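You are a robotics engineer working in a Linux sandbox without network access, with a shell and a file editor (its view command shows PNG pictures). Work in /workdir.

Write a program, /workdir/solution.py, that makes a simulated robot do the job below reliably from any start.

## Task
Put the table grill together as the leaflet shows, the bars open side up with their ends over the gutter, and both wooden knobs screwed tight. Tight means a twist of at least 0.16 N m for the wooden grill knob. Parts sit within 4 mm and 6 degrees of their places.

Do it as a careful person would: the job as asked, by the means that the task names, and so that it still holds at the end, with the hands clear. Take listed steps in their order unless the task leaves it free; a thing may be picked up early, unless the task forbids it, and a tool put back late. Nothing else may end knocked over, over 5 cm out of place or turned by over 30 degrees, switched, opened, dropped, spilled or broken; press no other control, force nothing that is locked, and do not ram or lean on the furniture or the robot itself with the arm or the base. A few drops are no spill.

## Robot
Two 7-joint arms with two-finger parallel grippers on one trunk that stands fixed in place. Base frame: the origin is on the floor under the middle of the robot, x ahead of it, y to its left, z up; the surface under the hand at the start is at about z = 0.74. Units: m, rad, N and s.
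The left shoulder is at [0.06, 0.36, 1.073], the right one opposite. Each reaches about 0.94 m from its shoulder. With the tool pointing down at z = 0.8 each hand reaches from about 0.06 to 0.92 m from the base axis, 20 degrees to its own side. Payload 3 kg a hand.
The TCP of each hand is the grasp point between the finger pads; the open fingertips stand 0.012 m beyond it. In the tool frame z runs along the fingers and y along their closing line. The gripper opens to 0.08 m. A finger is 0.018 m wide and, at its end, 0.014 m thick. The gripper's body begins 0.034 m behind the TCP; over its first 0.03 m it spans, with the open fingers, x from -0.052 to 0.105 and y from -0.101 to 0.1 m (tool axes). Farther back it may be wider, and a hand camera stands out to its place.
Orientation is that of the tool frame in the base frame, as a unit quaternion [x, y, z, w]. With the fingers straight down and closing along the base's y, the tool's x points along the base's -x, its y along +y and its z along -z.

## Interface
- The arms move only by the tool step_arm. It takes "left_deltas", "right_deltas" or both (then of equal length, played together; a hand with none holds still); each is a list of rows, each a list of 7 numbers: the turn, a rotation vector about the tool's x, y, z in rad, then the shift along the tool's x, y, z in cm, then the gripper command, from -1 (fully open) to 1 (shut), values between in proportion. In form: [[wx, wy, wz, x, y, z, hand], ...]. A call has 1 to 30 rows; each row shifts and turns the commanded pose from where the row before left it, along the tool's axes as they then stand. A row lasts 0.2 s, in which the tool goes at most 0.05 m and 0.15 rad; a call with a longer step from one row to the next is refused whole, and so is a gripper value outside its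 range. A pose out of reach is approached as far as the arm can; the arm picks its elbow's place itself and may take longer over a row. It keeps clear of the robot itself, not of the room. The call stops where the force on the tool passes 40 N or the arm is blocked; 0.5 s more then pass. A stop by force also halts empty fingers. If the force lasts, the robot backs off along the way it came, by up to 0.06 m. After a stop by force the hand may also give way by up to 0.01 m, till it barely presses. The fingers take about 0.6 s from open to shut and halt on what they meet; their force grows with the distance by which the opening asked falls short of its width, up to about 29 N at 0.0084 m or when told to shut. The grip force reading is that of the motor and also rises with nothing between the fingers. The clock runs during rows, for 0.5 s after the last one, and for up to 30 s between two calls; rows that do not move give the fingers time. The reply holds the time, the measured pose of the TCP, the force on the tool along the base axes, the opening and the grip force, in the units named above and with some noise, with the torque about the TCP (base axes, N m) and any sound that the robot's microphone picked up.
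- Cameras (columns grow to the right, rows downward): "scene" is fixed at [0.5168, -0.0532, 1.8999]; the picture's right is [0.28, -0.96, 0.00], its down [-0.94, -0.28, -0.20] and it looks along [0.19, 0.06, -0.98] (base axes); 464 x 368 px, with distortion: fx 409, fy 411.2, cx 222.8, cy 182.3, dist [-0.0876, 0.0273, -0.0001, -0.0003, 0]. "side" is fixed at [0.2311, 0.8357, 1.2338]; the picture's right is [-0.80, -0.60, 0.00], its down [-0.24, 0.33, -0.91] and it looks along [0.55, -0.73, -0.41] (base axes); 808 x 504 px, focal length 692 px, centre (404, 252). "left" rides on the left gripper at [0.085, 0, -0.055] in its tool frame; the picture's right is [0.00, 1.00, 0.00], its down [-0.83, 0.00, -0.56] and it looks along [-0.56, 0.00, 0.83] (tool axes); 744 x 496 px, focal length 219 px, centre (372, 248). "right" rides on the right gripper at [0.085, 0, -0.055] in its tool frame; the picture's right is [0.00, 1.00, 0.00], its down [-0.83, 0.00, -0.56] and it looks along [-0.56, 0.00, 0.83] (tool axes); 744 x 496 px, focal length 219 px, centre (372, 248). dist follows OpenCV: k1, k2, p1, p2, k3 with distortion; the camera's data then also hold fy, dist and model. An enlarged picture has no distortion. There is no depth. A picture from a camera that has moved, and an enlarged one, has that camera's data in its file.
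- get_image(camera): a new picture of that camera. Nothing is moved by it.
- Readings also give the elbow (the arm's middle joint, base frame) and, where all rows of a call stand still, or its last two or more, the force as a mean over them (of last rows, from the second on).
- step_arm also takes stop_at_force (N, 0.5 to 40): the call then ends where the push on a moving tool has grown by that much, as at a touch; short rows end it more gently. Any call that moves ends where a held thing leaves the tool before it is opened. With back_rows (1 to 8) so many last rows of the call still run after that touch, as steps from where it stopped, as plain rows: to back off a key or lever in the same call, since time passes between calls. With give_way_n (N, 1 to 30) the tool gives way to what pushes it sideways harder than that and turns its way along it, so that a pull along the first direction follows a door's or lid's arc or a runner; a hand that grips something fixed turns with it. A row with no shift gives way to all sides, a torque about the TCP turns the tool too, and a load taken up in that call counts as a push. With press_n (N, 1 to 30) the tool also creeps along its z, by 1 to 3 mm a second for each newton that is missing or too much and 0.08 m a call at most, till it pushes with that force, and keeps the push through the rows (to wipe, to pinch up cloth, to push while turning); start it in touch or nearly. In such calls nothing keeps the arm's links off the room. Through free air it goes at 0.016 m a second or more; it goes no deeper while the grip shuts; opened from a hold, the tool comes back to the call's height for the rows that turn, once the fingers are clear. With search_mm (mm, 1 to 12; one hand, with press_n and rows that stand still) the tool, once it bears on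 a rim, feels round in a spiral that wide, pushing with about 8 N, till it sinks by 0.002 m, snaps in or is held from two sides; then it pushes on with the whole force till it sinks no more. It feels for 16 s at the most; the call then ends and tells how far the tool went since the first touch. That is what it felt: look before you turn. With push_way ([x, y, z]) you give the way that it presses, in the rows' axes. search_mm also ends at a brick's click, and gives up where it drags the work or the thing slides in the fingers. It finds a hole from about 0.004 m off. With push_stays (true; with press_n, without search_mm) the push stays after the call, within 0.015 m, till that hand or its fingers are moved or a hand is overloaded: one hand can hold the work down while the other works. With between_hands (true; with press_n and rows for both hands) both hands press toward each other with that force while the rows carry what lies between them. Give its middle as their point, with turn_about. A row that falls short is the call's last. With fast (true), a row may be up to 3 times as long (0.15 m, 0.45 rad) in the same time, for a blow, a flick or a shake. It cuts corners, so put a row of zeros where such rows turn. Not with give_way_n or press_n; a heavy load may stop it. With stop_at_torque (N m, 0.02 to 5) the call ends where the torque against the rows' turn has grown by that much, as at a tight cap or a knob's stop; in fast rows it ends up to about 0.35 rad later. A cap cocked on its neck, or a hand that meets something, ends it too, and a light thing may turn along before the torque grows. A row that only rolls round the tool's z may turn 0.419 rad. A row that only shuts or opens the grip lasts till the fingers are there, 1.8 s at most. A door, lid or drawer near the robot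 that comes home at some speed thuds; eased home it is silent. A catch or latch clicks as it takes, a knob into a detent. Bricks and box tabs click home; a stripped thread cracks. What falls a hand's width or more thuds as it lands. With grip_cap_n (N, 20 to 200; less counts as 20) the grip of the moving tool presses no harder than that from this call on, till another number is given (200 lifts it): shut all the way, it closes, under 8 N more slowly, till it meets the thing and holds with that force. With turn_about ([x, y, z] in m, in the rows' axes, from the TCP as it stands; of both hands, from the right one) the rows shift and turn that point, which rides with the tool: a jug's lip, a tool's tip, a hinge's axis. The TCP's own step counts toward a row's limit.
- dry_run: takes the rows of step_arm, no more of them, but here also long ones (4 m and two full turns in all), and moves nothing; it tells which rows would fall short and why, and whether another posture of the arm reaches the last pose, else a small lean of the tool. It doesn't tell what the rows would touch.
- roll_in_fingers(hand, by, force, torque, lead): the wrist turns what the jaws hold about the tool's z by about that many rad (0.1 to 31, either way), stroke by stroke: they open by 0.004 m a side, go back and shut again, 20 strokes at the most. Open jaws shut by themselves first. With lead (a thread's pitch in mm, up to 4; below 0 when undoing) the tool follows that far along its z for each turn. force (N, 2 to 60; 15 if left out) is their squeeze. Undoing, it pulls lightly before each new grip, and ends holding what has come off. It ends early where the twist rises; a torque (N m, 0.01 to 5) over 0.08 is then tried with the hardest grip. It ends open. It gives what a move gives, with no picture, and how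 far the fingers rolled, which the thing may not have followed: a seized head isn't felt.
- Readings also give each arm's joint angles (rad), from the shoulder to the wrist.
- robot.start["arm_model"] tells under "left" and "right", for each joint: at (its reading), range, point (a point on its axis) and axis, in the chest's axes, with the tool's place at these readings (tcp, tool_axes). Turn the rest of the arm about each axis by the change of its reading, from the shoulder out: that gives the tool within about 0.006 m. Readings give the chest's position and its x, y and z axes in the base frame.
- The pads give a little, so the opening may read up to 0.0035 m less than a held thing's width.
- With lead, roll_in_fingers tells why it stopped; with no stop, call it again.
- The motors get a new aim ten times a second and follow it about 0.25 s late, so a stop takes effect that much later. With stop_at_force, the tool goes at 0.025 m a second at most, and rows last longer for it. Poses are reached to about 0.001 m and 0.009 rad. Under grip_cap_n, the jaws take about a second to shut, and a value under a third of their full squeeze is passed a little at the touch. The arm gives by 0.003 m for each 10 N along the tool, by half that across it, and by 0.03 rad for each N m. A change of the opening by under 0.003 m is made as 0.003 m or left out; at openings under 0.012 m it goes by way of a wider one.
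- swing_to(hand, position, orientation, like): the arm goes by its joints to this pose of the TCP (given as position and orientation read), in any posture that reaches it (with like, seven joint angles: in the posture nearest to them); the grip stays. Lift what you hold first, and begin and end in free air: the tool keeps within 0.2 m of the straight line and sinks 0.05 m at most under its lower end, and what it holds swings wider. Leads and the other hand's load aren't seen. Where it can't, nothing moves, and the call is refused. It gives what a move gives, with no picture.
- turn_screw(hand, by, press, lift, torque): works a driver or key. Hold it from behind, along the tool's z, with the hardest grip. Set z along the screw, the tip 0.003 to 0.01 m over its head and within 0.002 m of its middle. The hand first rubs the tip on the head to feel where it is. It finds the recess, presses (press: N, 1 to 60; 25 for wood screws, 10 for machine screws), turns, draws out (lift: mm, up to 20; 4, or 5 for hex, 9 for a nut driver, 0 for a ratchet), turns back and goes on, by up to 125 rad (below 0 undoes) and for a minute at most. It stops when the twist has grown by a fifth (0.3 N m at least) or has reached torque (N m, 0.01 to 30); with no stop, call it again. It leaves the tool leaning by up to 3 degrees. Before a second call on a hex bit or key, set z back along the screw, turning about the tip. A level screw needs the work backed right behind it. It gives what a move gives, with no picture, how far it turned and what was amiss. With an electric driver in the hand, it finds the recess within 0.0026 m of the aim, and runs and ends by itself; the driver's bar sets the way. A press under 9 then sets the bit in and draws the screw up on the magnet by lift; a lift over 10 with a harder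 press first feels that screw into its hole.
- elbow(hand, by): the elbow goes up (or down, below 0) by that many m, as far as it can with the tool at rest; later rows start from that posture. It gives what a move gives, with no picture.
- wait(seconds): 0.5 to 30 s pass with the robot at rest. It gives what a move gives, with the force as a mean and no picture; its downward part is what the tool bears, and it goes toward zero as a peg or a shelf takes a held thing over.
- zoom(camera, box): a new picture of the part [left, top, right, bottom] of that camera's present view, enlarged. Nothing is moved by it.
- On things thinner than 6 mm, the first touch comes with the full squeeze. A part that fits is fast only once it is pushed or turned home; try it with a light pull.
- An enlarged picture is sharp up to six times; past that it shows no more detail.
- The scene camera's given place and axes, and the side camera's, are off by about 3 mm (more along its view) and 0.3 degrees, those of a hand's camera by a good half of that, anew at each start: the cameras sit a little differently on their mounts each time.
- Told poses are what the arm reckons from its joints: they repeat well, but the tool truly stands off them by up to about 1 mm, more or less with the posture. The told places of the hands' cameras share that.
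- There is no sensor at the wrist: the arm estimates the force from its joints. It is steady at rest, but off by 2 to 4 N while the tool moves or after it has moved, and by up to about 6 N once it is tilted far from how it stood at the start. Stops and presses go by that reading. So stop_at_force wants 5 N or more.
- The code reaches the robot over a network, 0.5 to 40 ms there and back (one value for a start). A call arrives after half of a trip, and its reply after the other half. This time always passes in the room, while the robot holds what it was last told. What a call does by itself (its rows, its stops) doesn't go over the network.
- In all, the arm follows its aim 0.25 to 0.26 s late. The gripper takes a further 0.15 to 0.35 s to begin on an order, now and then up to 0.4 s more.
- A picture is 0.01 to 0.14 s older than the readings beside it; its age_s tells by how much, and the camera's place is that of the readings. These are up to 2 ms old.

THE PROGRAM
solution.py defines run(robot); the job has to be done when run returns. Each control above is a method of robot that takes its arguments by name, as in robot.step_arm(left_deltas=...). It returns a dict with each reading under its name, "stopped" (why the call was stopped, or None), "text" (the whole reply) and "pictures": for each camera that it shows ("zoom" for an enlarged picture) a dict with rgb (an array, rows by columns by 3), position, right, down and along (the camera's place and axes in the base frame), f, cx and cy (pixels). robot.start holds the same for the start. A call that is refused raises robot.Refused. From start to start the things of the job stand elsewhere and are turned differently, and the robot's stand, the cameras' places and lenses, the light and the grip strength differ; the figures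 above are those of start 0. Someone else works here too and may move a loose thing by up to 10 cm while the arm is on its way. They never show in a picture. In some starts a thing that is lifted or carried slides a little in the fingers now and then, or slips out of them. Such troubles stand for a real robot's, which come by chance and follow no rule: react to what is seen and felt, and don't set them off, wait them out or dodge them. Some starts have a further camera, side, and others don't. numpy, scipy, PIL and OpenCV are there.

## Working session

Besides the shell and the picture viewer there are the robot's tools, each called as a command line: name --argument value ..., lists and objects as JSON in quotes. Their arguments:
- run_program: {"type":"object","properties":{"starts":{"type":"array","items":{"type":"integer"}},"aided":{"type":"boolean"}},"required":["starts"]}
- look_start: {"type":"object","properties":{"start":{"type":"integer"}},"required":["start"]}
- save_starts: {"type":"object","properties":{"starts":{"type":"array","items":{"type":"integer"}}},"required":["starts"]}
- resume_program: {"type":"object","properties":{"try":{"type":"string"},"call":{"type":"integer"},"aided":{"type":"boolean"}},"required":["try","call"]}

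Start 0 reads:
time_s: 0.0
left_position: [0.5871, 0.3775, 1.1038]
left_orientation: [0.0, 1.0, 0.0, 0.0]
left_contact_force: [0.0, 0.0, 0.0]
left_wrist_torque: [0.0, 0.0, 0.0]
left_grip_width: 0.08
left_finger_force: 0.0
left_joint angles: [-0.028, -0.084, -0.005, 2.082, 0.0, 1.143, -0.033]
left_elbow: [0.1159, 0.3619, 1.395]
right_position: [0.5284, -0.2052, 1.0943]
right_orientation: [0.0, 1.0, 0.0, 0.001]
right_contact_force: [0.0, 0.0, 0.0]
right_wrist_torque: [0.0, 0.0, 0.0]
right_grip_width: 0.08
right_finger_force: 0.1
right_joint angles: [0.223, -0.182, 0.093, 2.215, 0.017, 1.107, 0.305]
right_elbow: [0.081, -0.3472, 1.3991]
chest position: [0.0, 0.0, 1.0731]
chest axes: [[1.0, 0.0, 0.0], [0.0, 1.0, 0.0], [0.0, 0.0, 1.0]]
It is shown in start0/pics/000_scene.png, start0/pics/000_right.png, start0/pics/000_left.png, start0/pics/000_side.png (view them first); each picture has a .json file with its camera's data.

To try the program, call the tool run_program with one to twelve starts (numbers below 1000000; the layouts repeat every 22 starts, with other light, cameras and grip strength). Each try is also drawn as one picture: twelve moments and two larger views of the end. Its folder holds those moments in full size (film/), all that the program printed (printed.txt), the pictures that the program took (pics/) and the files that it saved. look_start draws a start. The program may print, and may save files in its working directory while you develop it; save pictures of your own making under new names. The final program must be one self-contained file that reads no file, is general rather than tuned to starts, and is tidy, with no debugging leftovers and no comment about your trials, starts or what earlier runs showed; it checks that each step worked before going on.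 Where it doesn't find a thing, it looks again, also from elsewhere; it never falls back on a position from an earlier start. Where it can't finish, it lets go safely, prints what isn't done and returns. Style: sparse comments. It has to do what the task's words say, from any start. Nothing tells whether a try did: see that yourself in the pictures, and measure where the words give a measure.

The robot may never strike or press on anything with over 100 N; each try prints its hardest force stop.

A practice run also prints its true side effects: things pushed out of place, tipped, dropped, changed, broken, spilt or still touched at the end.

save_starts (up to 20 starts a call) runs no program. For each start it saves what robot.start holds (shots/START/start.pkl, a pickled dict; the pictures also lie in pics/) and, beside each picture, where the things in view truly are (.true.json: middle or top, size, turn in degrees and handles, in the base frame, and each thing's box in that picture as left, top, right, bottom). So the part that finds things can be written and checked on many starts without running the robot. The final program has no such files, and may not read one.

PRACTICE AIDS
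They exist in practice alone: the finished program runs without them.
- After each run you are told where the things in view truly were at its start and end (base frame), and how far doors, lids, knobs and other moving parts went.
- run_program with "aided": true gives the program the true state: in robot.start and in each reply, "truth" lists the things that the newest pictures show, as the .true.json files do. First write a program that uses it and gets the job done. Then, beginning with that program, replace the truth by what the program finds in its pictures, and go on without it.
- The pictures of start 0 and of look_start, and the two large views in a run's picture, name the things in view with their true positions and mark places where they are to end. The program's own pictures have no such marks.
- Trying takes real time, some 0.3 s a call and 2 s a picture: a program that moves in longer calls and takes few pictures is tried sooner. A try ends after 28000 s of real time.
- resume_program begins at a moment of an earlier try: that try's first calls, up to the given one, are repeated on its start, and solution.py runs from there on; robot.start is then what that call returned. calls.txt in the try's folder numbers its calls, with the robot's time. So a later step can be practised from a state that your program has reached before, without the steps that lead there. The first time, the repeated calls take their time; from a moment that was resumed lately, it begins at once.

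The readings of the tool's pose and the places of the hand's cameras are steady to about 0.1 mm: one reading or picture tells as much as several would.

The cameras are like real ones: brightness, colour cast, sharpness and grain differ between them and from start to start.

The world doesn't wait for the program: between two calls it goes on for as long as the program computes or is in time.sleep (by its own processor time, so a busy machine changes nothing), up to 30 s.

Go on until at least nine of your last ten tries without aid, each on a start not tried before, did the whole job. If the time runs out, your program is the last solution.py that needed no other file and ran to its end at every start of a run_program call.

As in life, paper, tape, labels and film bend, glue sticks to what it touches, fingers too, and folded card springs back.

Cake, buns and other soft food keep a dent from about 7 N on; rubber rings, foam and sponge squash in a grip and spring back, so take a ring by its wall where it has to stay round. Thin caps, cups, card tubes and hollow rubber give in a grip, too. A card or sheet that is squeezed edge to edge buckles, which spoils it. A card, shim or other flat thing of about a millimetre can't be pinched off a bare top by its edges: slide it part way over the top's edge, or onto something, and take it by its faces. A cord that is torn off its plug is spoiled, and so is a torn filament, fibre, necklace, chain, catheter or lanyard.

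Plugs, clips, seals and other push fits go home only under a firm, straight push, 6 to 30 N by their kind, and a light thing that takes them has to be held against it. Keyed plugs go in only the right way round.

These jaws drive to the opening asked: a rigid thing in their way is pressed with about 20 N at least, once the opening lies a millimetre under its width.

```bash
cd /workdir; ls -laR . | head -60; nproc; free -g; python3 -V; python3 -c "import cv2, scipy, numpy; print(cv2.__version__, scipy.__version__, numpy.__version__)"; pip list 2>/dev/null | head -50
```

```text
.:
total 16
drwxr-xr-x  4 agent agent 4096 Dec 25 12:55 .
drwxr-xr-x 22 root  root  4096 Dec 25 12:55 ..
drwxr-xr-x  2 agent agent 4096 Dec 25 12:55 pics
drwxr-xr-x  3 agent agent 4096 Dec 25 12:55 start0

./pics:
total 8
drwxr-xr-x 2 agent agent 4096 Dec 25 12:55 .
drwxr-xr-x 4 agent agent 4096 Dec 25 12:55 ..

./start0:
total 12
drwxr-xr-x 3 agent agent 4096 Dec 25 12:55 .
drwxr-xr-x 4 agent agent 4096 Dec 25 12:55 ..
drwxr-xr-x 2 agent agent 4096 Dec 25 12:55 pics

./start0/pics:
total 1864
drwxr-xr-x 2 agent agent   4096 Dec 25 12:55 .
drwxr-xr-x 3 agent agent   4096 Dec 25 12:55 ..
-rw-r--r-- 1 agent agent    190 Jan  1  1970 000_left.json
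-rw-r--r-- 1 agent agent 481141 Jan  1  1970 000_left.png
-rw-r--r-- 1 agent agent    194 Jan  1  1970 000_right.json
-rw-r--r-- 1 agent agent 514767 Jan  1  1970 000_right.png
-rw-r--r-- 1 agent agent    278 Jan  1  1970 000_scene.json
-rw-r--r-- 1 agent agent 294241 Jan  1  1970 000_scene.png
-rw-r--r-- 1 agent agent    199 Jan  1  1970 000_side.json
-rw-r--r-- 1 agent agent 588897 Jan  1  1970 000_side.png
2
               total        used        free      shared  buff/cache   available
Mem:               3           0           3           0           0           3
Swap:              0           0           0
Python 3.13.15
4.12.0 1.16.1 2.3.5
```

View /workdir/start0/pics/000_scene.png

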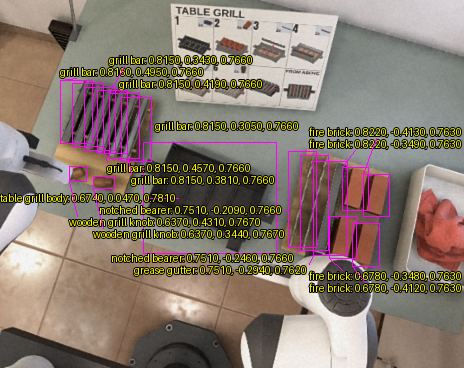

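View /workdir/start0/pics/000_right.png

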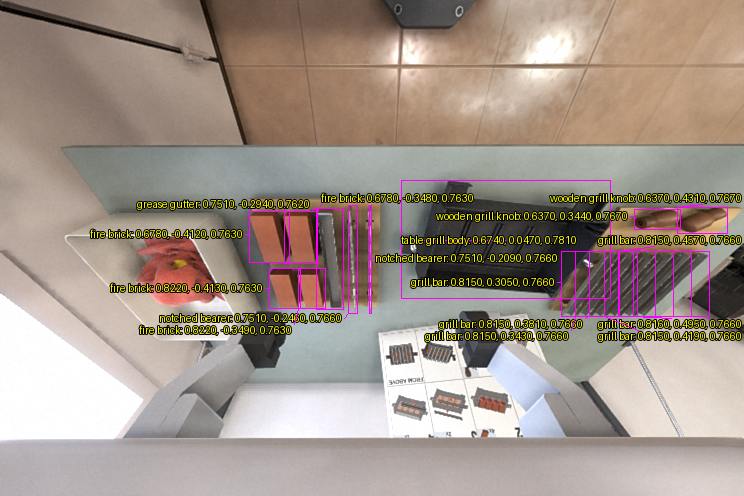

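View /workdir/start0/pics/000_left.png

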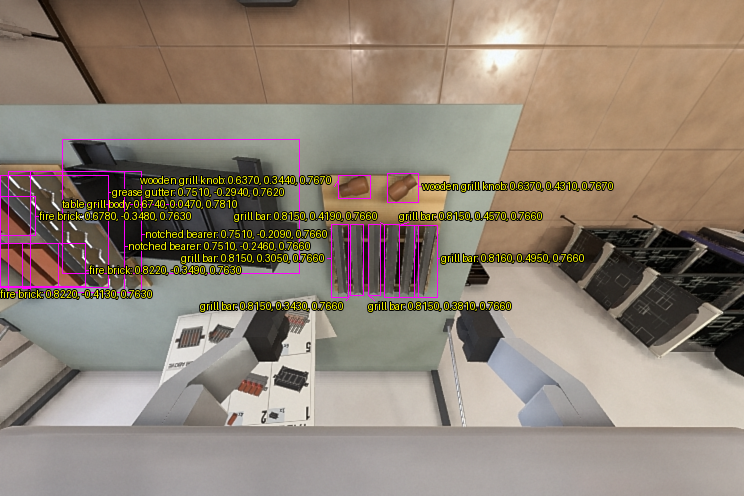

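View /workdir/start0/pics/000_side.png

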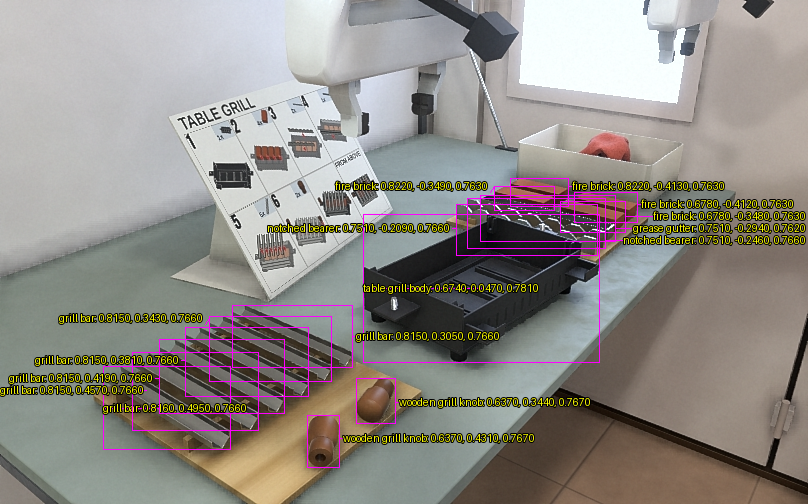

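save_starts --starts '[0,1,2,3,4,5,6,7,8,9,10,11,12,13,14,15,16,17,18,19]'

```text
shots/0: start.pkl, pics/000_scene.true.json, pics/000_right.true.json, pics/000_left.true.json, pics/000_side.true.json
shots/1: start.pkl, pics/000_scene.true.json, pics/000_right.true.json, pics/000_left.true.json, pics/000_side.true.json
shots/2: start.pkl, pics/000_scene.true.json, pics/000_right.true.json, pics/000_left.true.json, pics/000_side.true.json
shots/3: start.pkl, pics/000_scene.true.json, pics/000_right.true.json, pics/000_left.true.json, pics/000_side.true.json
shots/4: start.pkl, pics/000_scene.true.json, pics/000_right.true.json, pics/000_left.true.json, pics/000_side.true.json
shots/5: start.pkl, pics/000_scene.true.json, pics/000_right.true.json, pics/000_left.true.json, pics/000_side.true.json
shots/6: start.pkl, pics/000_scene.true.json, pics/000_right.true.json, pics/000_left.true.json, pics/000_side.true.json
shots/7: start.pkl, pics/000_scene.true.json, pics/000_right.true.json, pics/000_left.true.json, pics/000_side.true.json
shots/8: start.pkl, pics/000_scene.true.json, pics/000_right.true.json, pics/000_left.true.json, pics/000_side.true.json
shots/9: start.pkl, pics/000_scene.true.json, pics/000_right.true.json, pics/000_left.true.json, pics/000_side.true.json
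shots/10: start.pkl, pics/000_scene.true.json, pics/000_right.true.json, pics/000_left.true.json, pics/000_side.true.json
shots/11: start.pkl, pics/000_scene.true.json, pics/000_right.true.json, pics/000_left.true.json, pics/000_side.true.json
shots/12: start.pkl, pics/000_scene.true.json, pics/000_right.true.json, pics/000_left.true.json, pics/000_side.true.json
shots/13: start.pkl, pics/000_scene.true.json, pics/000_right.true.json, pics/000_left.true.json, pics/000_side.true.json
shots/14: start.pkl, pics/000_scene.true.json, pics/000_right.true.json, pics/000_left.true.json, pics/000_side.true.json
shots/15: start.pkl, pics/000_scene.true.json, pics/000_right.true.json, pics/000_left.true.json, pics/000_side.true.json
shots/16: start.pkl, pics/000_scene.true.json, pics/000_right.true.json, pics/000_left.true.json, pics/000_side.true.json
shots/17: start.pkl, pics/000_scene.true.json, pics/000_right.true.json, pics/000_left.true.json, pics/000_side.true.json
shots/18: start.pkl, pics/000_scene.true.json, pics/000_right.true.json, pics/000_left.true.json, pics/000_side.true.json
shots/19: start.pkl, pics/000_scene.true.json, pics/000_right.true.json, pics/000_left.true.json, pics/000_side.true.json
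```

```bash
cd /workdir; cat start0/pics/*.json; ls -R shots | head -40
```

```text
{"position": [0.5023, 0.3772, 1.1595], "right": [-0.0013, 1.0, 0.0], "down": [0.8264, 0.0011, 0.563], "along": [0.563, 0.0007, -0.8265], "f": 218.9, "cx": 372.0, "cy": 248.0, "age_s": 0.029}{"position": [0.443, -0.205, 1.1503], "right": [-0.0004, 1.0, 0.0004], "down": [0.8253, 0.0001, 0.5647], "along": [0.5647, 0.0006, -0.8253], "f": 218.9, "cx": 372.0, "cy": 248.0, "age_s": 0.053}{"position": [0.5168, -0.0532, 1.8999], "right": [0.2833, -0.959, 0.0], "down": [-0.9398, -0.2776, -0.1994], "along": [0.1912, 0.0565, -0.9799], "f": 409.0, "cx": 222.8, "cy": 182.3, "fy": 411.2, "dist": [-0.0876, 0.0273, -0.0001, -0.0003, 0], "model": "radial", "age_s": 0.047}{"position": [0.2311, 0.8357, 1.2338], "right": [-0.8002, -0.5997, 0.0], "down": [-0.2448, 0.3267, -0.9129], "along": [0.5475, -0.7305, -0.4082], "f": 692.4, "cx": 404.0, "cy": 252.0, "age_s": 0.042}shots:
0
1
10
11
12
13
14
15
16
17
18
19
2
3
4
5
6
7
8
9

shots/0:
pics
start.pkl

shots/0/pics:
000_left.json
000_left.png
000_left.true.json
000_right.json
000_right.png
000_right.true.json
000_scene.json
000_scene.png
000_scene.true.json
000_side.json
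000_side.png
000_side.true.json
```

```bash
cd /workdir; cat shots/0/pics/000_scene.true.json; echo; python3 -c "
import pickle
s=pickle.load(open('shots/0/start.pkl','rb'))
for k,v in s.items():
    if k=='pictures':
        for c,p in v.items(): print(c,{a:(b if a!='rgb' else b.shape) for a,b in p.items()})
    else: print(k,repr(v))
"
```

```text
{"time_s": 0.0, "things": [{"name": "table grill body", "centre": [0.674, 0.047, 0.781], "size": [0.384, 0.211, 0.082], "yaw": -96.0, "tilt": 0, "foot_top_z": [0.74, 0.822], "box": [143, 142, 276, 253]}, {"name": "grill bar", "centre": [0.816, 0.495, 0.766], "size": [0.024, 0.196, 0.017], "yaw": -90.0, "tilt": 0, "foot_top_z": [0.757, 0.775], "box": [60, 80, 92, 143]}, {"name": "grill bar", "centre": [0.815, 0.457, 0.766], "size": [0.024, 0.196, 0.017], "yaw": -90.0, "tilt": 0, "foot_top_z": [0.757, 0.775], "box": [72, 83, 103, 146]}, {"name": "grill bar", "centre": [0.815, 0.419, 0.766], "size": [0.024, 0.196, 0.017], "yaw": -90.0, "tilt": 0, "foot_top_z": [0.757, 0.775], "box": [84, 87, 115, 150]}, {"name": "grill bar", "centre": [0.815, 0.381, 0.766], "size": [0.024, 0.196, 0.017], "yaw": -90.0, "tilt": 0, "foot_top_z": [0.757, 0.775], "box": [97, 90, 127, 153]}, {"name": "grill bar", "centre": [0.815, 0.343, 0.766], "size": [0.024, 0.196, 0.017], "yaw": -90.0, "tilt": 0, "foot_top_z": [0.757, 0.775], "box": [109, 93, 139, 158]}, {"name": "grill bar", "centre": [0.815, 0.305, 0.766], "size": [0.024, 0.196, 0.017], "yaw": -90.0, "tilt": 0, "foot_top_z": [0.757, 0.775], "box": [121, 97, 151, 161]}, {"name": "notched bearer", "centre": [0.751, -0.209, 0.766], "size": [0.278, 0.004, 0.03], "yaw": 0.0, "tilt": 0, "foot_top_z": [0.751, 0.781], "box": [288, 151, 316, 247]}, {"name": "notched bearer", "centre": [0.751, -0.246, 0.766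], "size": [0.278, 0.004, 0.03], "yaw": 0.0, "tilt": 0, "foot_top_z": [0.751, 0.781], "box": [300, 155, 328, 250]}, {"name": "grease gutter", "centre": [0.751, -0.294, 0.762], "size": [0.264, 0.029, 0.022], "yaw": 0.0, "tilt": 0, "foot_top_z": [0.751, 0.773], "box": [313, 161, 347, 255]}, {"name": "fire brick", "centre": [0.678, -0.348, 0.763], "size": [0.045, 0.11, 0.025], "yaw": -90.0, "tilt": 0, "foot_top_z": [0.751, 0.776], "box": [329, 216, 356, 258]}, {"name": "fire brick", "centre": [0.678, -0.412, 0.763], "size": [0.045, 0.11, 0.025], "yaw": -90.0, "tilt": 0, "foot_top_z": [0.751, 0.776], "box": [352, 223, 379, 266]}, {"name": "fire brick", "centre": [0.822, -0.349, 0.763], "size": [0.045, 0.11, 0.025], "yaw": -90.0, "tilt": 0, "foot_top_z": [0.751, 0.776], "box": [342, 167, 368, 210]}, {"name": "fire brick", "centre": [0.822, -0.413, 0.763], "size": [0.045, 0.11, 0.025], "yaw": -90.0, "tilt": 0, "foot_top_z": [0.751, 0.776], "box": [363, 174, 389, 216]}, {"name": "wooden grill knob", "centre": [0.637, 0.431, 0.767], "size": [0.032, 0.032, 0.052], "yaw": 129.0, "tilt": 90, "foot_top_z": [0.751, 0.783], "box": [69, 166, 86, 181]}, {"name": "wooden grill knob", "centre": [0.637, 0.344, 0.767], "size": [0.032, 0.032, 0.052], "yaw": -73.0, "tilt": 90, "foot_top_z": [0.751, 0.783], "box": [93, 176, 114, 188]}]}
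stopped None
text 'time_s: 0.0\nleft_position: [0.5871, 0.3775, 1.1038]\nleft_orientation: [0.0, 1.0, 0.0, 0.0]\nleft_contact_force: [0.0, 0.0, 0.0]\nleft_wrist_torque: [0.0, 0.0, 0.0]\nleft_grip_width: 0.08\nleft_finger_force: 0.0\nleft_joint angles: [-0.028, -0.084, -0.005, 2.082, 0.0, 1.143, -0.033]\nleft_elbow: [0.1159, 0.3619, 1.395]\nright_position: [0.5284, -0.2052, 1.0943]\nright_orientation: [0.0, 1.0, 0.0, 0.001]\nright_contact_force: [0.0, 0.0, 0.0]\nright_wrist_torque: [0.0, 0.0, 0.0]\nright_grip_width: 0.08\nright_finger_force: 0.1\nright_joint angles: [0.223, -0.182, 0.093, 2.215, 0.017, 1.107, 0.305]\nright_elbow: [0.081, -0.3472, 1.3991]\nchest position: [0.0, 0.0, 1.0731]\nchest axes: [[1.0, 0.0, 0.0], [0.0, 1.0, 0.0], [0.0, 0.0, 1.0]]'
time_s 0.0
left_position [0.5871, 0.3775, 1.1038]
left_orientation [0.0, 1.0, 0.0, 0.0]
left_contact_force [0.0, 0.0, 0.0]
left_wrist_torque [0.0, 0.0, 0.0]
left_grip_width 0.08
left_finger_force 0.0
left_joint angles [-0.028, -0.084, -0.005, 2.082, 0.0, 1.143, -0.033]
left_elbow [0.1159, 0.3619, 1.395]
right_position [0.5284, -0.2052, 1.0943]
right_orientation [0.0, 1.0, 0.0, 0.001]
right_contact_force [0.0, 0.0, 0.0]
right_wrist_torque [0.0, 0.0, 0.0]
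right_grip_width 0.08
right_finger_force 0.1
right_joint angles [0.223, -0.182, 0.093, 2.215, 0.017, 1.107, 0.305]
right_elbow [0.081, -0.3472, 1.3991]
chest position [0.0, 0.0, 1.0731]
chest axes [[1.0, 0.0, 0.0], [0.0, 1.0, 0.0], [0.0, 0.0, 1.0]]
scene {'position': array([ 0.5168, -0.0532,  1.8999]), 'right': array([ 0.2833, -0.959 ,  0.    ]), 'down': array([-0.9398, -0.2776, -0.1994]), 'along': array([ 0.1912,  0.0565, -0.9799]), 'f': 409.0, 'cx': 222.8, 'cy': 182.3, 'fy': 411.2, 'dist': array([-0.0876,  0.0273, -0.0001, -0.0003,  0.    ]), 'model': 'radial', 'age_s': 0.047, 'rgb': (368, 464, 3)}
right {'position': array([ 0.443 , -0.205 ,  1.1503]), 'right': array([-4.e-04,  1.e+00,  4.e-04]), 'down': array([8.253e-01, 1.000e-04, 5.647e-01]), 'along': array([ 5.647e-01,  6.000e-04, -8.253e-01]), 'f': 218.9, 'cx': 372.0, 'cy': 248.0, 'age_s': 0.053, 'rgb': (496, 744, 3)}
left {'position': array([0.5023, 0.3772, 1.1595]), 'right': array([-0.0013,  1.    ,  0.    ]), 'down': array([0.8264, 0.0011, 0.563 ]), 'along': array([ 5.630e-01,  7.000e-04, -8.265e-01]), 'f': 218.9, 'cx': 372.0, 'cy': 248.0, 'age_s': 0.029, 'rgb': (496, 744, 3)}
side {'position': array([0.2311, 0.8357, 1.2338]), 'right': array([-0.8002, -0.5997,  0.    ]), 'down': array([-0.2448,  0.3267, -0.9129]), 'along': array([ 0.5475, -0.7305, -0.4082]), 'f': 692.4, 'cx': 404.0, 'cy': 252.0, 'age_s': 0.042, 'rgb': (504, 808, 3)}
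arm_model {'left': {'at': [-0.02845, -0.0836, -0.00471, 2.08131, -0.00035, 1.14406, -0.03246], 'range': [[-2.86234, 2.86234], [-1.72788, 1.72788], [-2.86234, 2.86234], [0.10472, 3.03687], [-2.86234, 2.86234], [-0.57596, 3.12414], [-3.64774, 2.07694]], 'point': [[0.06, 0.36, 0.0], [0.06, 0.36, 0.0], [0.0336, 0.3593, 0.3149], [0.1158, 0.362, 0.3218], [0.4993, 0.3746, 0.2379], [0.4993, 0.3746, 0.2379], [0.5872, 0.3775, 0.1308]], 'axis': [[0.0, 0.0, -1.0], [-0.0284, 0.9996, 0.0], [0.0835, 0.0024, -0.9965], [-0.0331, 0.9995, -0.0004], [-0.9097, -0.0299, 0.4141], [-0.0329, 0.9995, 0.0], [0.0002, 0.0, 1.0]], 'slides': [False, False, False, False, False, False, False], 'tcp': [0.5872, 0.3775, 0.0308], 'tool_axes': [[-1.0, -0.0004, 0.0002], [-0.0004, 1.0, 0.0], [-0.0002, 0.0, -1.0]]}, 'right': {'at': [0.22323, -0.18151, 0.09163, 2.21412, 0.01815, 1.10654, 0.30561], 'range': [[-2.86234, 2.86234], [-1.72788, 1.72788], [-2.86234, 2.86234], [0.10472, 3.03687], [-2.86234, 2.86234], [-0.57596, 3.12414], [-3.64774, 2.07694]], 'point': [[0.06, -0.36, 0.0], [0.06, -0.36, 0.0], [0.0044, -0.3726, 0.3108], [0.0815, -0.3474, 0.3256], [0.4439, -0.2316, 0.2281], [0.4439, -0.2316, 0.2281], [0.528, -0.2051, 0.1213]], 'axis': [[0.0, 0.0, 1.0], [-0.2214, 0.9752, 0.0], [-0.176, -0.04, 0.9836], [-0.3083, 0.9512, -0.0165], [0.8536, 0.2689, -0.4462], [-0.3006, 0.9538, -0.0002], [0.0017, 0.0003, -1.0]], 'slides': [False, False, False, False, False, False, False], 'tcp': [0.5282, -0.2051, 0.0213], 'tool_axes': [[-1.0, 0.0003, -0.0017], [0.0003, 1.0, 0.0003], [0.0017, 0.0003, -1.0]]}}
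```

save_starts --starts '[20,21,22,23,24,25]'

```text
shots/20: start.pkl, pics/000_scene.true.json, pics/000_right.true.json, pics/000_left.true.json, pics/000_side.true.json
shots/21: start.pkl, pics/000_scene.true.json, pics/000_right.true.json, pics/000_left.true.json, pics/000_side.true.json
shots/22: start.pkl, pics/000_scene.true.json, pics/000_right.true.json, pics/000_left.true.json, pics/000_side.true.json
shots/23: start.pkl, pics/000_scene.true.json, pics/000_right.true.json, pics/000_left.true.json, pics/000_side.true.json
shots/24: start.pkl, pics/000_scene.true.json, pics/000_right.true.json, pics/000_left.true.json, pics/000_side.true.json
shots/25: start.pkl, pics/000_scene.true.json, pics/000_right.true.json, pics/000_left.true.json, pics/000_side.true.json
```

View /workdir/shots/0/pics/000_side.png

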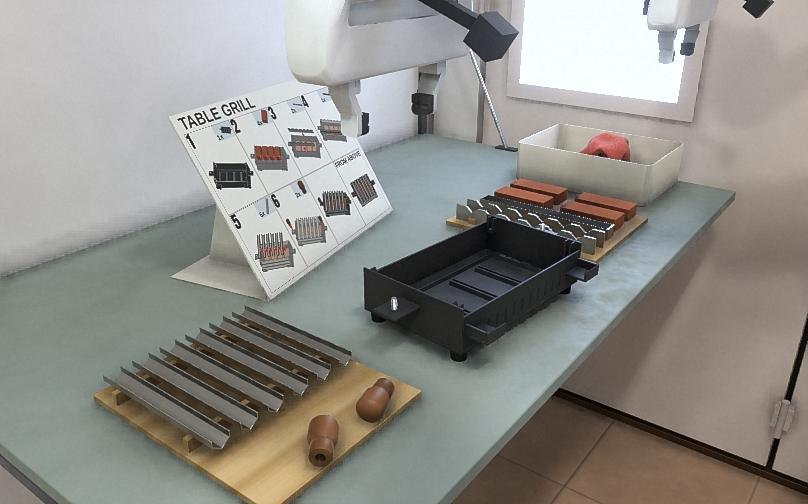

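```bash
cd /workdir; mkdir -p dev out; cat > dev/summ.py <<'E'
import json,pickle,numpy as np
for s in range(26):
    st=pickle.load(open(f'shots/{s}/start.pkl','rb'))
    seen={}
    for c in st['pictures']:
        t=json.load(open(f'shots/{s}/pics/000_{c}.true.json'))
        for th in t['things']:
            seen[(th['name'],tuple(th['centre']))]=th
    print('=== start',s,list(st['pictures']),st['left_position'],st['right_position'],st['chest position'],st['chest axes'][0], [ (c,p['rgb'].shape[:2],round(p['f'])) for c,p in st['pictures'].items()], np.round(st['pictures']['scene']['position'],2))
    for k,th in sorted(seen.items()):
        print('  ',th['name'],th['centre'],th['size'],th['yaw'],th['tilt'],th['foot_top_z'],{a:b for a,b in th.items() if a not in('name','centre','size','yaw','tilt','foot_top_z','box')} or '')
E
python3 dev/summ.py > out/summ.txt; head -150 out/summ.txt
```

```text
=== start 0 ['scene', 'right', 'left', 'side'] [0.5871, 0.3775, 1.1038] [0.5284, -0.2052, 1.0943] [0.0, 0.0, 1.0731] [1.0, 0.0, 0.0] [('scene', (368, 464), 409), ('right', (496, 744), 219), ('left', (496, 744), 219), ('side', (504, 808), 692)] [ 0.52 -0.05  1.9 ]
   fire brick [0.678, -0.412, 0.763] [0.045, 0.11, 0.025] -90.0 0 [0.751, 0.776] 
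   fire brick [0.678, -0.348, 0.763] [0.045, 0.11, 0.025] -90.0 0 [0.751, 0.776] 
   fire brick [0.822, -0.413, 0.763] [0.045, 0.11, 0.025] -90.0 0 [0.751, 0.776] 
   fire brick [0.822, -0.349, 0.763] [0.045, 0.11, 0.025] -90.0 0 [0.751, 0.776] 
   grease gutter [0.751, -0.294, 0.762] [0.264, 0.029, 0.022] 0.0 0 [0.751, 0.773] 
   grill bar [0.815, 0.305, 0.766] [0.024, 0.196, 0.017] -90.0 0 [0.757, 0.775] 
   grill bar [0.815, 0.343, 0.766] [0.024, 0.196, 0.017] -90.0 0 [0.757, 0.775] 
   grill bar [0.815, 0.381, 0.766] [0.024, 0.196, 0.017] -90.0 0 [0.757, 0.775] 
   grill bar [0.815, 0.419, 0.766] [0.024, 0.196, 0.017] -90.0 0 [0.757, 0.775] 
   grill bar [0.815, 0.457, 0.766] [0.024, 0.196, 0.017] -90.0 0 [0.757, 0.775] 
   grill bar [0.816, 0.495, 0.766] [0.024, 0.196, 0.017] -90.0 0 [0.757, 0.775] 
   notched bearer [0.751, -0.246, 0.766] [0.278, 0.004, 0.03] 0.0 0 [0.751, 0.781] 
   notched bearer [0.751, -0.209, 0.766] [0.278, 0.004, 0.03] 0.0 0 [0.751, 0.781] 
   table grill body [0.674, 0.047, 0.781] [0.384, 0.211, 0.082] -96.0 0 [0.74, 0.822] 
   wooden grill knob [0.637, 0.344, 0.767] [0.032, 0.032, 0.052] -73.0 90 [0.751, 0.783] 
   wooden grill knob [0.637, 0.431, 0.767] [0.032, 0.032, 0.052] 129.0 90 [0.751, 0.783] 
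=== start 1 ['scene', 'right', 'left', 'side'] [0.5607, 0.2537, 1.0891] [0.537, -0.1298, 1.0545] [0.0001, 0.0002, 1.073] [1.0, -0.0004, 0.0] [('scene', (368, 464), 303), ('right', (496, 744), 219), ('left', (496, 744), 219), ('side', (504, 808), 589)] [0.64 0.41 1.83]
   fire brick [0.728, -0.408, 0.763] [0.045, 0.11, 0.025] -90.0 0 [0.751, 0.776] 
   fire brick [0.728, -0.344, 0.763] [0.045, 0.11, 0.025] -90.0 0 [0.751, 0.776] 
   fire brick [0.872, -0.408, 0.763] [0.045, 0.11, 0.025] -90.0 0 [0.751, 0.776] 
   fire brick [0.872, -0.344, 0.763] [0.045, 0.11, 0.025] -90.0 0 [0.751, 0.776] 
   grease gutter [0.8, -0.29, 0.762] [0.264, 0.029, 0.022] 0.0 0 [0.751, 0.773] 
   grill bar [0.852, 0.492, 0.766] [0.024, 0.196, 0.017] -89.0 0 [0.757, 0.775] 
   grill bar [0.853, 0.454, 0.766] [0.024, 0.196, 0.017] -89.0 0 [0.757, 0.775] 
   grill bar [0.854, 0.416, 0.766] [0.024, 0.196, 0.017] -89.0 0 [0.757, 0.775] 
   grill bar [0.855, 0.378, 0.766] [0.024, 0.196, 0.017] -89.0 0 [0.757, 0.775] 
   grill bar [0.856, 0.302, 0.766] [0.024, 0.196, 0.017] -89.0 0 [0.757, 0.775] 
   grill bar [0.856, 0.34, 0.766] [0.024, 0.196, 0.017] -89.0 0 [0.757, 0.775] 
   notched bearer [0.8, -0.242, 0.766] [0.278, 0.004, 0.03] 0.0 0 [0.751, 0.781] 
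   notched bearer [0.8, -0.205, 0.766] [0.278, 0.004, 0.03] 0.0 0 [0.751, 0.781] 
   table grill body [0.746, 0.074, 0.781] [0.384, 0.211, 0.082] -159.0 0 [0.74, 0.822] 
   wooden grill knob [0.66, 0.456, 0.767] [0.032, 0.032, 0.052] 132.0 90 [0.751, 0.783] 
   wooden grill knob [0.702, 0.344, 0.777] [0.032, 0.032, 0.052] -179.0 0 [0.751, 0.803] 
=== start 2 ['scene', 'right', 'left', 'side'] [0.5253, 0.3466, 1.1055] [0.6198, -0.1118, 1.0247] [0.0, 0.0001, 1.073] [1.0, -0.0004, 0.0] [('scene', (368, 464), 325), ('right', (496, 744), 219), ('left', (496, 744), 219), ('side', (504, 808), 692)] [0.8  0.45 1.88]
   fire brick [0.678, -0.358, 0.763] [0.045, 0.11, 0.025] -90.0 0 [0.751, 0.776] 
   fire brick [0.678, -0.294, 0.763] [0.045, 0.11, 0.025] -90.0 0 [0.751, 0.776] 
   fire brick [0.822, -0.358, 0.763] [0.045, 0.11, 0.025] -90.0 0 [0.751, 0.776] 
   fire brick [0.822, -0.294, 0.763] [0.045, 0.11, 0.025] -90.0 0 [0.751, 0.776] 
   grease gutter [0.75, -0.24, 0.762] [0.264, 0.029, 0.022] 0.0 0 [0.751, 0.773] 
   grill bar [0.581, 0.536, 0.748] [0.024, 0.196, 0.017] -178.0 0 [0.74, 0.757] 
   grill bar [0.813, 0.535, 0.766] [0.024, 0.196, 0.017] -89.0 0 [0.757, 0.775] 
   grill bar [0.814, 0.459, 0.766] [0.024, 0.196, 0.017] -89.0 0 [0.757, 0.775] 
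   grill bar [0.815, 0.383, 0.766] [0.024, 0.196, 0.017] -89.0 0 [0.757, 0.775] 
   grill bar [0.815, 0.421, 0.766] [0.024, 0.196, 0.017] -89.0 0 [0.757, 0.775] 
   grill bar [0.816, 0.345, 0.766] [0.024, 0.196, 0.017] -89.0 0 [0.757, 0.775] 
   notched bearer [0.75, -0.192, 0.766] [0.278, 0.004, 0.03] 0.0 0 [0.751, 0.781] 
   notched bearer [0.75, -0.155, 0.766] [0.278, 0.004, 0.03] 0.0 0 [0.751, 0.781] 
   table grill body [0.675, 0.076, 0.781] [0.384, 0.211, 0.082] -90.0 0 [0.74, 0.822] 
   wooden grill knob [0.648, 0.333, 0.767] [0.032, 0.032, 0.052] 150.0 90 [0.751, 0.783] 
   wooden grill knob [0.652, 0.52, 0.767] [0.032, 0.032, 0.052] -26.0 90 [0.751, 0.783] 
=== start 3 ['scene', 'right', 'left', 'side'] [0.5875, 0.1777, 1.0498] [0.5319, -0.305, 1.047] [-0.0002, 0.0001, 1.0729] [1.0, -0.0004, 0.0] [('scene', (368, 464), 309), ('right', (496, 744), 219), ('left', (496, 744), 219), ('side', (504, 808), 688)] [ 0.67 -0.22  1.89]
   fire brick [0.678, -0.508, 0.763] [0.045, 0.11, 0.025] -90.0 0 [0.751, 0.776] 
   fire brick [0.678, -0.444, 0.763] [0.045, 0.11, 0.025] -90.0 0 [0.751, 0.776] 
   fire brick [0.822, -0.508, 0.763] [0.045, 0.11, 0.025] -90.0 0 [0.751, 0.776] 
   fire brick [0.822, -0.444, 0.763] [0.045, 0.11, 0.025] -90.0 0 [0.751, 0.776] 
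   grease gutter [0.75, -0.39, 0.762] [0.264, 0.029, 0.022] 0.0 0 [0.751, 0.773] 
   grill bar [0.806, 0.388, 0.766] [0.024, 0.196, 0.017] -86.0 0 [0.757, 0.775] 
   grill bar [0.808, 0.35, 0.766] [0.024, 0.196, 0.017] -86.0 0 [0.757, 0.775] 
   grill bar [0.811, 0.312, 0.766] [0.024, 0.196, 0.017] -86.0 0 [0.757, 0.775] 
   grill bar [0.814, 0.275, 0.766] [0.024, 0.196, 0.017] -86.0 0 [0.757, 0.775] 
   grill bar [0.817, 0.237, 0.766] [0.024, 0.196, 0.017] -86.0 0 [0.757, 0.775] 
   grill bar [0.819, 0.199, 0.766] [0.024, 0.196, 0.017] -86.0 0 [0.757, 0.775] 
   notched bearer [0.75, -0.342, 0.766] [0.278, 0.004, 0.03] 0.0 0 [0.751, 0.781] 
   notched bearer [0.75, -0.305, 0.766] [0.278, 0.004, 0.03] 0.0 0 [0.751, 0.781] 
   table grill body [0.719, -0.138, 0.781] [0.384, 0.211, 0.082] -3.0 0 [0.74, 0.822] 
   wooden grill knob [0.623, 0.32, 0.767] [0.032, 0.032, 0.052] 49.0 90 [0.751, 0.783] 
   wooden grill knob [0.625, 0.24, 0.767] [0.032, 0.032, 0.052] -61.0 90 [0.751, 0.783] 
=== start 4 ['scene', 'right', 'left', 'side'] [0.5791, 0.1194, 1.0815] [0.5028, -0.344, 1.0674] [0.0, 0.0, 1.0729] [1.0, 0.0, 0.0] [('scene', (368, 464), 406), ('right', (496, 744), 219), ('left', (496, 744), 219), ('side', (504, 808), 637)] [ 0.5  -0.24  1.89]
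   fire brick [0.678, -0.558, 0.763] [0.045, 0.11, 0.025] -90.0 0 [0.751, 0.776] 
   fire brick [0.678, -0.494, 0.763] [0.045, 0.11, 0.025] -90.0 0 [0.751, 0.776] 
   fire brick [0.822, -0.558, 0.763] [0.045, 0.11, 0.025] -90.0 0 [0.751, 0.776] 
   fire brick [0.822, -0.494, 0.763] [0.045, 0.11, 0.025] -90.0 0 [0.751, 0.776] 
   grease gutter [0.75, -0.44, 0.762] [0.264, 0.029, 0.022] 0.0 0 [0.751, 0.773] 
   grill bar [0.585, 0.327, 0.748] [0.024, 0.196, 0.017] 170.0 0 [0.74, 0.757] 
   grill bar [0.799, 0.256, 0.766] [0.024, 0.196, 0.017] -89.0 0 [0.757, 0.775] 
   grill bar [0.799, 0.294, 0.766] [0.024, 0.196, 0.017] -89.0 0 [0.757, 0.775] 
   grill bar [0.8, 0.18, 0.766] [0.024, 0.196, 0.017] -89.0 0 [0.757, 0.775] 
   grill bar [0.8, 0.218, 0.766] [0.024, 0.196, 0.017] -89.0 0 [0.757, 0.775] 
   grill bar [0.801, 0.142, 0.766] [0.024, 0.196, 0.017] -89.0 0 [0.757, 0.775] 
   notched bearer [0.75, -0.392, 0.766] [0.278, 0.004, 0.03] 0.0 0 [0.751, 0.781] 
   notched bearer [0.75, -0.355, 0.766] [0.278, 0.004, 0.03] 0.0 0 [0.751, 0.781] 
   table grill body [0.703, -0.124, 0.781] [0.384, 0.211, 0.082] -90.0 0 [0.74, 0.822] 
   wooden grill knob [0.659, 0.196, 0.767] [0.032, 0.032, 0.052] -90.0 90 [0.751, 0.783] 
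   wooden grill knob [0.828, 0.345, 0.767] [0.032, 0.032, 0.052] 79.0 90 [0.751, 0.783] 
=== start 5 ['scene', 'right', 'left', 'side'] [0.3812, 0.6306, 1.011] [0.6075, -0.2555, 1.0753] [-0.0001, -0.0, 1.0733] [1.0, -0.0004, 0.0] [('scene', (368, 464), 411), ('right', (496, 744), 219), ('left', (496, 744), 219), ('side', (504, 808), 648)] [ 0.44 -0.31  1.96]
   fire brick [0.678, -0.508, 0.763] [0.045, 0.11, 0.025] -90.0 0 [0.751, 0.776] 
   fire brick [0.678, -0.444, 0.763] [0.045, 0.11, 0.025] -90.0 0 [0.751, 0.776] 
   fire brick [0.822, -0.508, 0.763] [0.045, 0.11, 0.025] -90.0 0 [0.751, 0.776] 
   fire brick [0.822, -0.444, 0.763] [0.045, 0.11, 0.025] -90.0 0 [0.751, 0.776] 
   grease gutter [0.75, -0.39, 0.762] [0.264, 0.029, 0.022] 0.0 0 [0.751, 0.773] 
   grill bar [0.795, 0.19, 0.766] [0.024, 0.196, 0.017] -90.0 0 [0.757, 0.775] 
   grill bar [0.795, 0.228, 0.766] [0.024, 0.196, 0.017] -90.0 0 [0.757, 0.775] 
   grill bar [0.795, 0.266, 0.766] [0.024, 0.196, 0.017] -90.0 0 [0.757, 0.775] 
   grill bar [0.795, 0.304, 0.766] [0.024, 0.196, 0.017] -90.0 0 [0.757, 0.775] 
   grill bar [0.795, 0.342, 0.766] [0.024, 0.196, 0.017] -90.0 0 [0.757, 0.775] 
   grill bar [0.795, 0.38, 0.766] [0.024, 0.196, 0.017] -90.0 0 [0.757, 0.775] 
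   notched bearer [0.75, -0.342, 0.766] [0.278, 0.004, 0.03] 0.0 0 [0.751, 0.781] 
   notched bearer [0.75, -0.305, 0.766] [0.278, 0.004, 0.03] 0.0 0 [0.751, 0.781] 
   table grill body [0.701, -0.061, 0.781] [0.384, 0.211, 0.082] -82.0 0 [0.74, 0.822] 
   wooden grill knob [0.566, 0.329, 0.756] [0.032, 0.032, 0.052] 3.0 90 [0.74, 0.772] 
   wooden grill knob [0.647, 0.203, 0.767] [0.032, 0.032, 0.052] -40.0 90 [0.751, 0.783] 
=== start 6 ['scene', 'right', 'left', 'side'] [0.5587, 0.2977, 1.1012] [0.6208, -0.1405, 1.0604] [0.0001, 0.0, 1.0729] [1.0, -0.0004, 0.0] [('scene', (368, 464), 392), ('right', (496, 744), 219), ('left', (496, 744), 219), ('side', (504, 808), 692)] [0.86 0.26 1.89]
   fire brick [0.678, -0.358, 0.763] [0.045, 0.11, 0.025] -90.0 0 [0.751, 0.776] 
   fire brick [0.678, -0.294, 0.763] [0.045, 0.11, 0.025] -90.0 0 [0.751, 0.776] 
   fire brick [0.822, -0.358, 0.763] [0.045, 0.11, 0.025] -90.0 0 [0.751, 0.776] 
   fire brick [0.822, -0.294, 0.763] [0.045, 0.11, 0.025] -90.0 0 [0.751, 0.776] 
   grease gutter [0.75, -0.24, 0.762] [0.264, 0.029, 0.022] 0.0 0 [0.751, 0.773] 
   grill bar [0.769, 0.344, 0.766] [0.024, 0.196, 0.017] -90.0 0 [0.757, 0.775] 
   grill bar [0.769, 0.382, 0.766] [0.024, 0.196, 0.017] -90.0 0 [0.757, 0.775] 
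   grill bar [0.769, 0.42, 0.766] [0.024, 0.196, 0.017] -90.0 0 [0.757, 0.775] 
   grill bar [0.769, 0.458, 0.766] [0.024, 0.196, 0.017] -90.0 0 [0.757, 0.775] 
   grill bar [0.769, 0.496, 0.766] [0.024, 0.196, 0.017] -90.0 0 [0.757, 0.775] 
   grill bar [0.769, 0.534, 0.766] [0.024, 0.196, 0.017] -90.0 0 [0.757, 0.775] 
   notched bearer [0.75, -0.192, 0.766] [0.278, 0.004, 0.03] 0.0 0 [0.751, 0.781] 
   notched bearer [0.75, -0.155, 0.766] [0.278, 0.004, 0.03] 0.0 0 [0.751, 0.781] 
   table grill body [0.721, 0.084, 0.781] [0.384, 0.211, 0.082] -91.0 0 [0.74, 0.822] 
   wooden grill knob [0.614, 0.347, 0.767] [0.032, 0.032, 0.052] -36.0 90 [0.751, 0.783] 
   wooden grill knob [0.624, 0.546, 0.767] [0.032, 0.032, 0.052] -115.0 90 [0.751, 0.783] 
=== start 7 ['scene', 'right', 'left', 'side'] [0.5806, 0.2745, 1.1058] [0.5725, -0.1911, 1.0276] [-0.0001, -0.0001, 1.0731] [1.0, 0.0, 0.0] [('scene', (368, 464), 395), ('right', (496, 744), 219), ('left', (496, 744), 219), ('side', (504, 808), 640)] [ 0.53 -0.21  1.83]
   fire brick [0.728, -0.408, 0.763] [0.045, 0.11, 0.025] -90.0 0 [0.751, 0.776] 
   fire brick [0.728, -0.344, 0.763] [0.045, 0.11, 0.025] -90.0 0 [0.751, 0.776] 
   fire brick [0.872, -0.408, 0.763] [0.045, 0.11, 0.025] -90.0 0 [0.751, 0.776] 
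   fire brick [0.872, -0.344, 0.763] [0.045, 0.11, 0.025] -90.0 0 [0.751, 0.776] 
   grease gutter [0.8, -0.29, 0.762] [0.264, 0.029, 0.022] 0.0 0 [0.751, 0.773] 
   grill bar [0.834, 0.301, 0.766] [0.024, 0.196, 0.017] -91.0 0 [0.757, 0.775] 
   grill bar [0.834, 0.339, 0.766] [0.024, 0.196, 0.017] -91.0 0 [0.757, 0.775] 
   grill bar [0.835, 0.377, 0.766] [0.024, 0.196, 0.017] -91.0 0 [0.757, 0.775] 
   grill bar [0.836, 0.415, 0.766] [0.024, 0.196, 0.017] -91.0 0 [0.757, 0.775] 
   grill bar [0.837, 0.453, 0.766] [0.024, 0.196, 0.017] -91.0 0 [0.757, 0.775] 
   grill bar [0.837, 0.491, 0.766] [0.024, 0.196, 0.017] -91.0 0 [0.757, 0.775] 
   notched bearer [0.8, -0.242, 0.766] [0.278, 0.004, 0.03] 0.0 0 [0.751, 0.781] 
   notched bearer [0.8, -0.205, 0.766] [0.278, 0.004, 0.03] 0.0 0 [0.751, 0.781] 
   table grill body [0.803, 0.036, 0.781] [0.384, 0.211, 0.082] 88.0 0 [0.74, 0.822] 
   wooden grill knob [0.626, 0.263, 0.756] [0.032, 0.032, 0.052] -109.0 90 [0.735, 0.777] 
   wooden grill knob [0.657, 0.339, 0.767] [0.032, 0.032, 0.052] -123.0 90 [0.751, 0.783] 
=== start 8 ['scene', 'right', 'left', 'side'] [0.5488, 0.2309, 1.0041] [0.5734, -0.2132, 1.0351] [0.0, 0.0002, 1.0729] [1.0, -0.0004, 0.0] [('scene', (368, 464), 308), ('right', (496, 744), 219), ('left', (496, 744), 219), ('side', (504, 808), 692)] [0.56 0.28 1.82]
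   fire brick [0.678, -0.508, 0.763] [0.045, 0.11, 0.025] -90.0 0 [0.751, 0.776] 
   fire brick [0.678, -0.444, 0.763] [0.045, 0.11, 0.025] -90.0 0 [0.751, 0.776] 
   fire brick [0.822, -0.508, 0.763] [0.045, 0.11, 0.025] -90.0 0 [0.751, 0.776] 
   fire brick [0.822, -0.444, 0.763] [0.045, 0.11, 0.025] -90.0 0 [0.751, 0.776] 
   grease gutter [0.75, -0.39, 0.762] [0.264, 0.029, 0.022] 0.0 0 [0.751, 0.773] 
   grill bar [0.775, 0.38, 0.766] [0.024, 0.196, 0.017] -89.0 0 [0.757, 0.775] 
   grill bar [0.776, 0.266, 0.766] [0.024, 0.196, 0.017] -89.0 0 [0.757, 0.775] 
   grill bar [0.776, 0.304, 0.766] [0.024, 0.196, 0.017] -89.0 0 [0.757, 0.775] 
   grill bar [0.776, 0.342, 0.766] [0.024, 0.196, 0.017] -89.0 0 [0.757, 0.775] 
   grill bar [0.777, 0.19, 0.766] [0.024, 0.196, 0.017] -89.0 0 [0.757, 0.775] 
   grill bar [0.777, 0.228, 0.766] [0.024, 0.196, 0.017] -89.0 0 [0.757, 0.775] 
   notched bearer [0.75, -0.342, 0.766] [0.278, 0.004, 0.03] 0.0 0 [0.751, 0.781] 
   notched bearer [0.75, -0.305, 0.766] [0.278, 0.004, 0.03] 0.0 0 [0.751, 0.781] 
```

```bash
cd /workdir; cat > dev/mont.py <<'E'
import sys,cv2,numpy as np
def mont(files,out,cols,w,h,labels=None):
    ims=[]
    for i,f in enumerate(files):
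        im=cv2.imread(f) if isinstance(f,str) else f
        if im is None: im=np.zeros((h,w,3),np.uint8)
        s=min(w/im.shape[1],h/im.shape[0])
        im=cv2.resize(im,None,fx=s,fy=s,interpolation=cv2.INTER_AREA if s<1 else cv2.INTER_CUBIC)
        c=np.zeros((h,w,3),np.uint8); c[:min(h,im.shape[0]),:min(w,im.shape[1])]=im[:h,:w]
        if labels: cv2.putText(c,str(labels[i]),(5,20),0,0.6,(0,255,255),2)
        ims.append(c)
    while len(ims)%cols: ims.append(np.zeros((h,w,3),np.uint8))
    cv2.imwrite(out,np.vstack([np.hstack(ims[i:i+cols]) for i in range(0,len(ims),cols)]))
if __name__=='__main__':
    mont(sys.argv[5:],sys.argv[1],int(sys.argv[2]),int(sys.argv[3]),int(sys.argv[4]),[f.split('/')[-1] for f in sys.argv[5:]])
E
cd /workdir; python3 -c "
import sys; sys.path.insert(0,'dev')
from mont import mont
mont([f'shots/{s}/pics/000_scene.png' for s in range(12)],'out/m1.png',4,480,380,list(range(12)))
mont([f'shots/{s}/pics/000_scene.png' for s in range(12,24)],'out/m2.png',4,480,380,list(range(12,24)))
"
```

```text
(no output)
```

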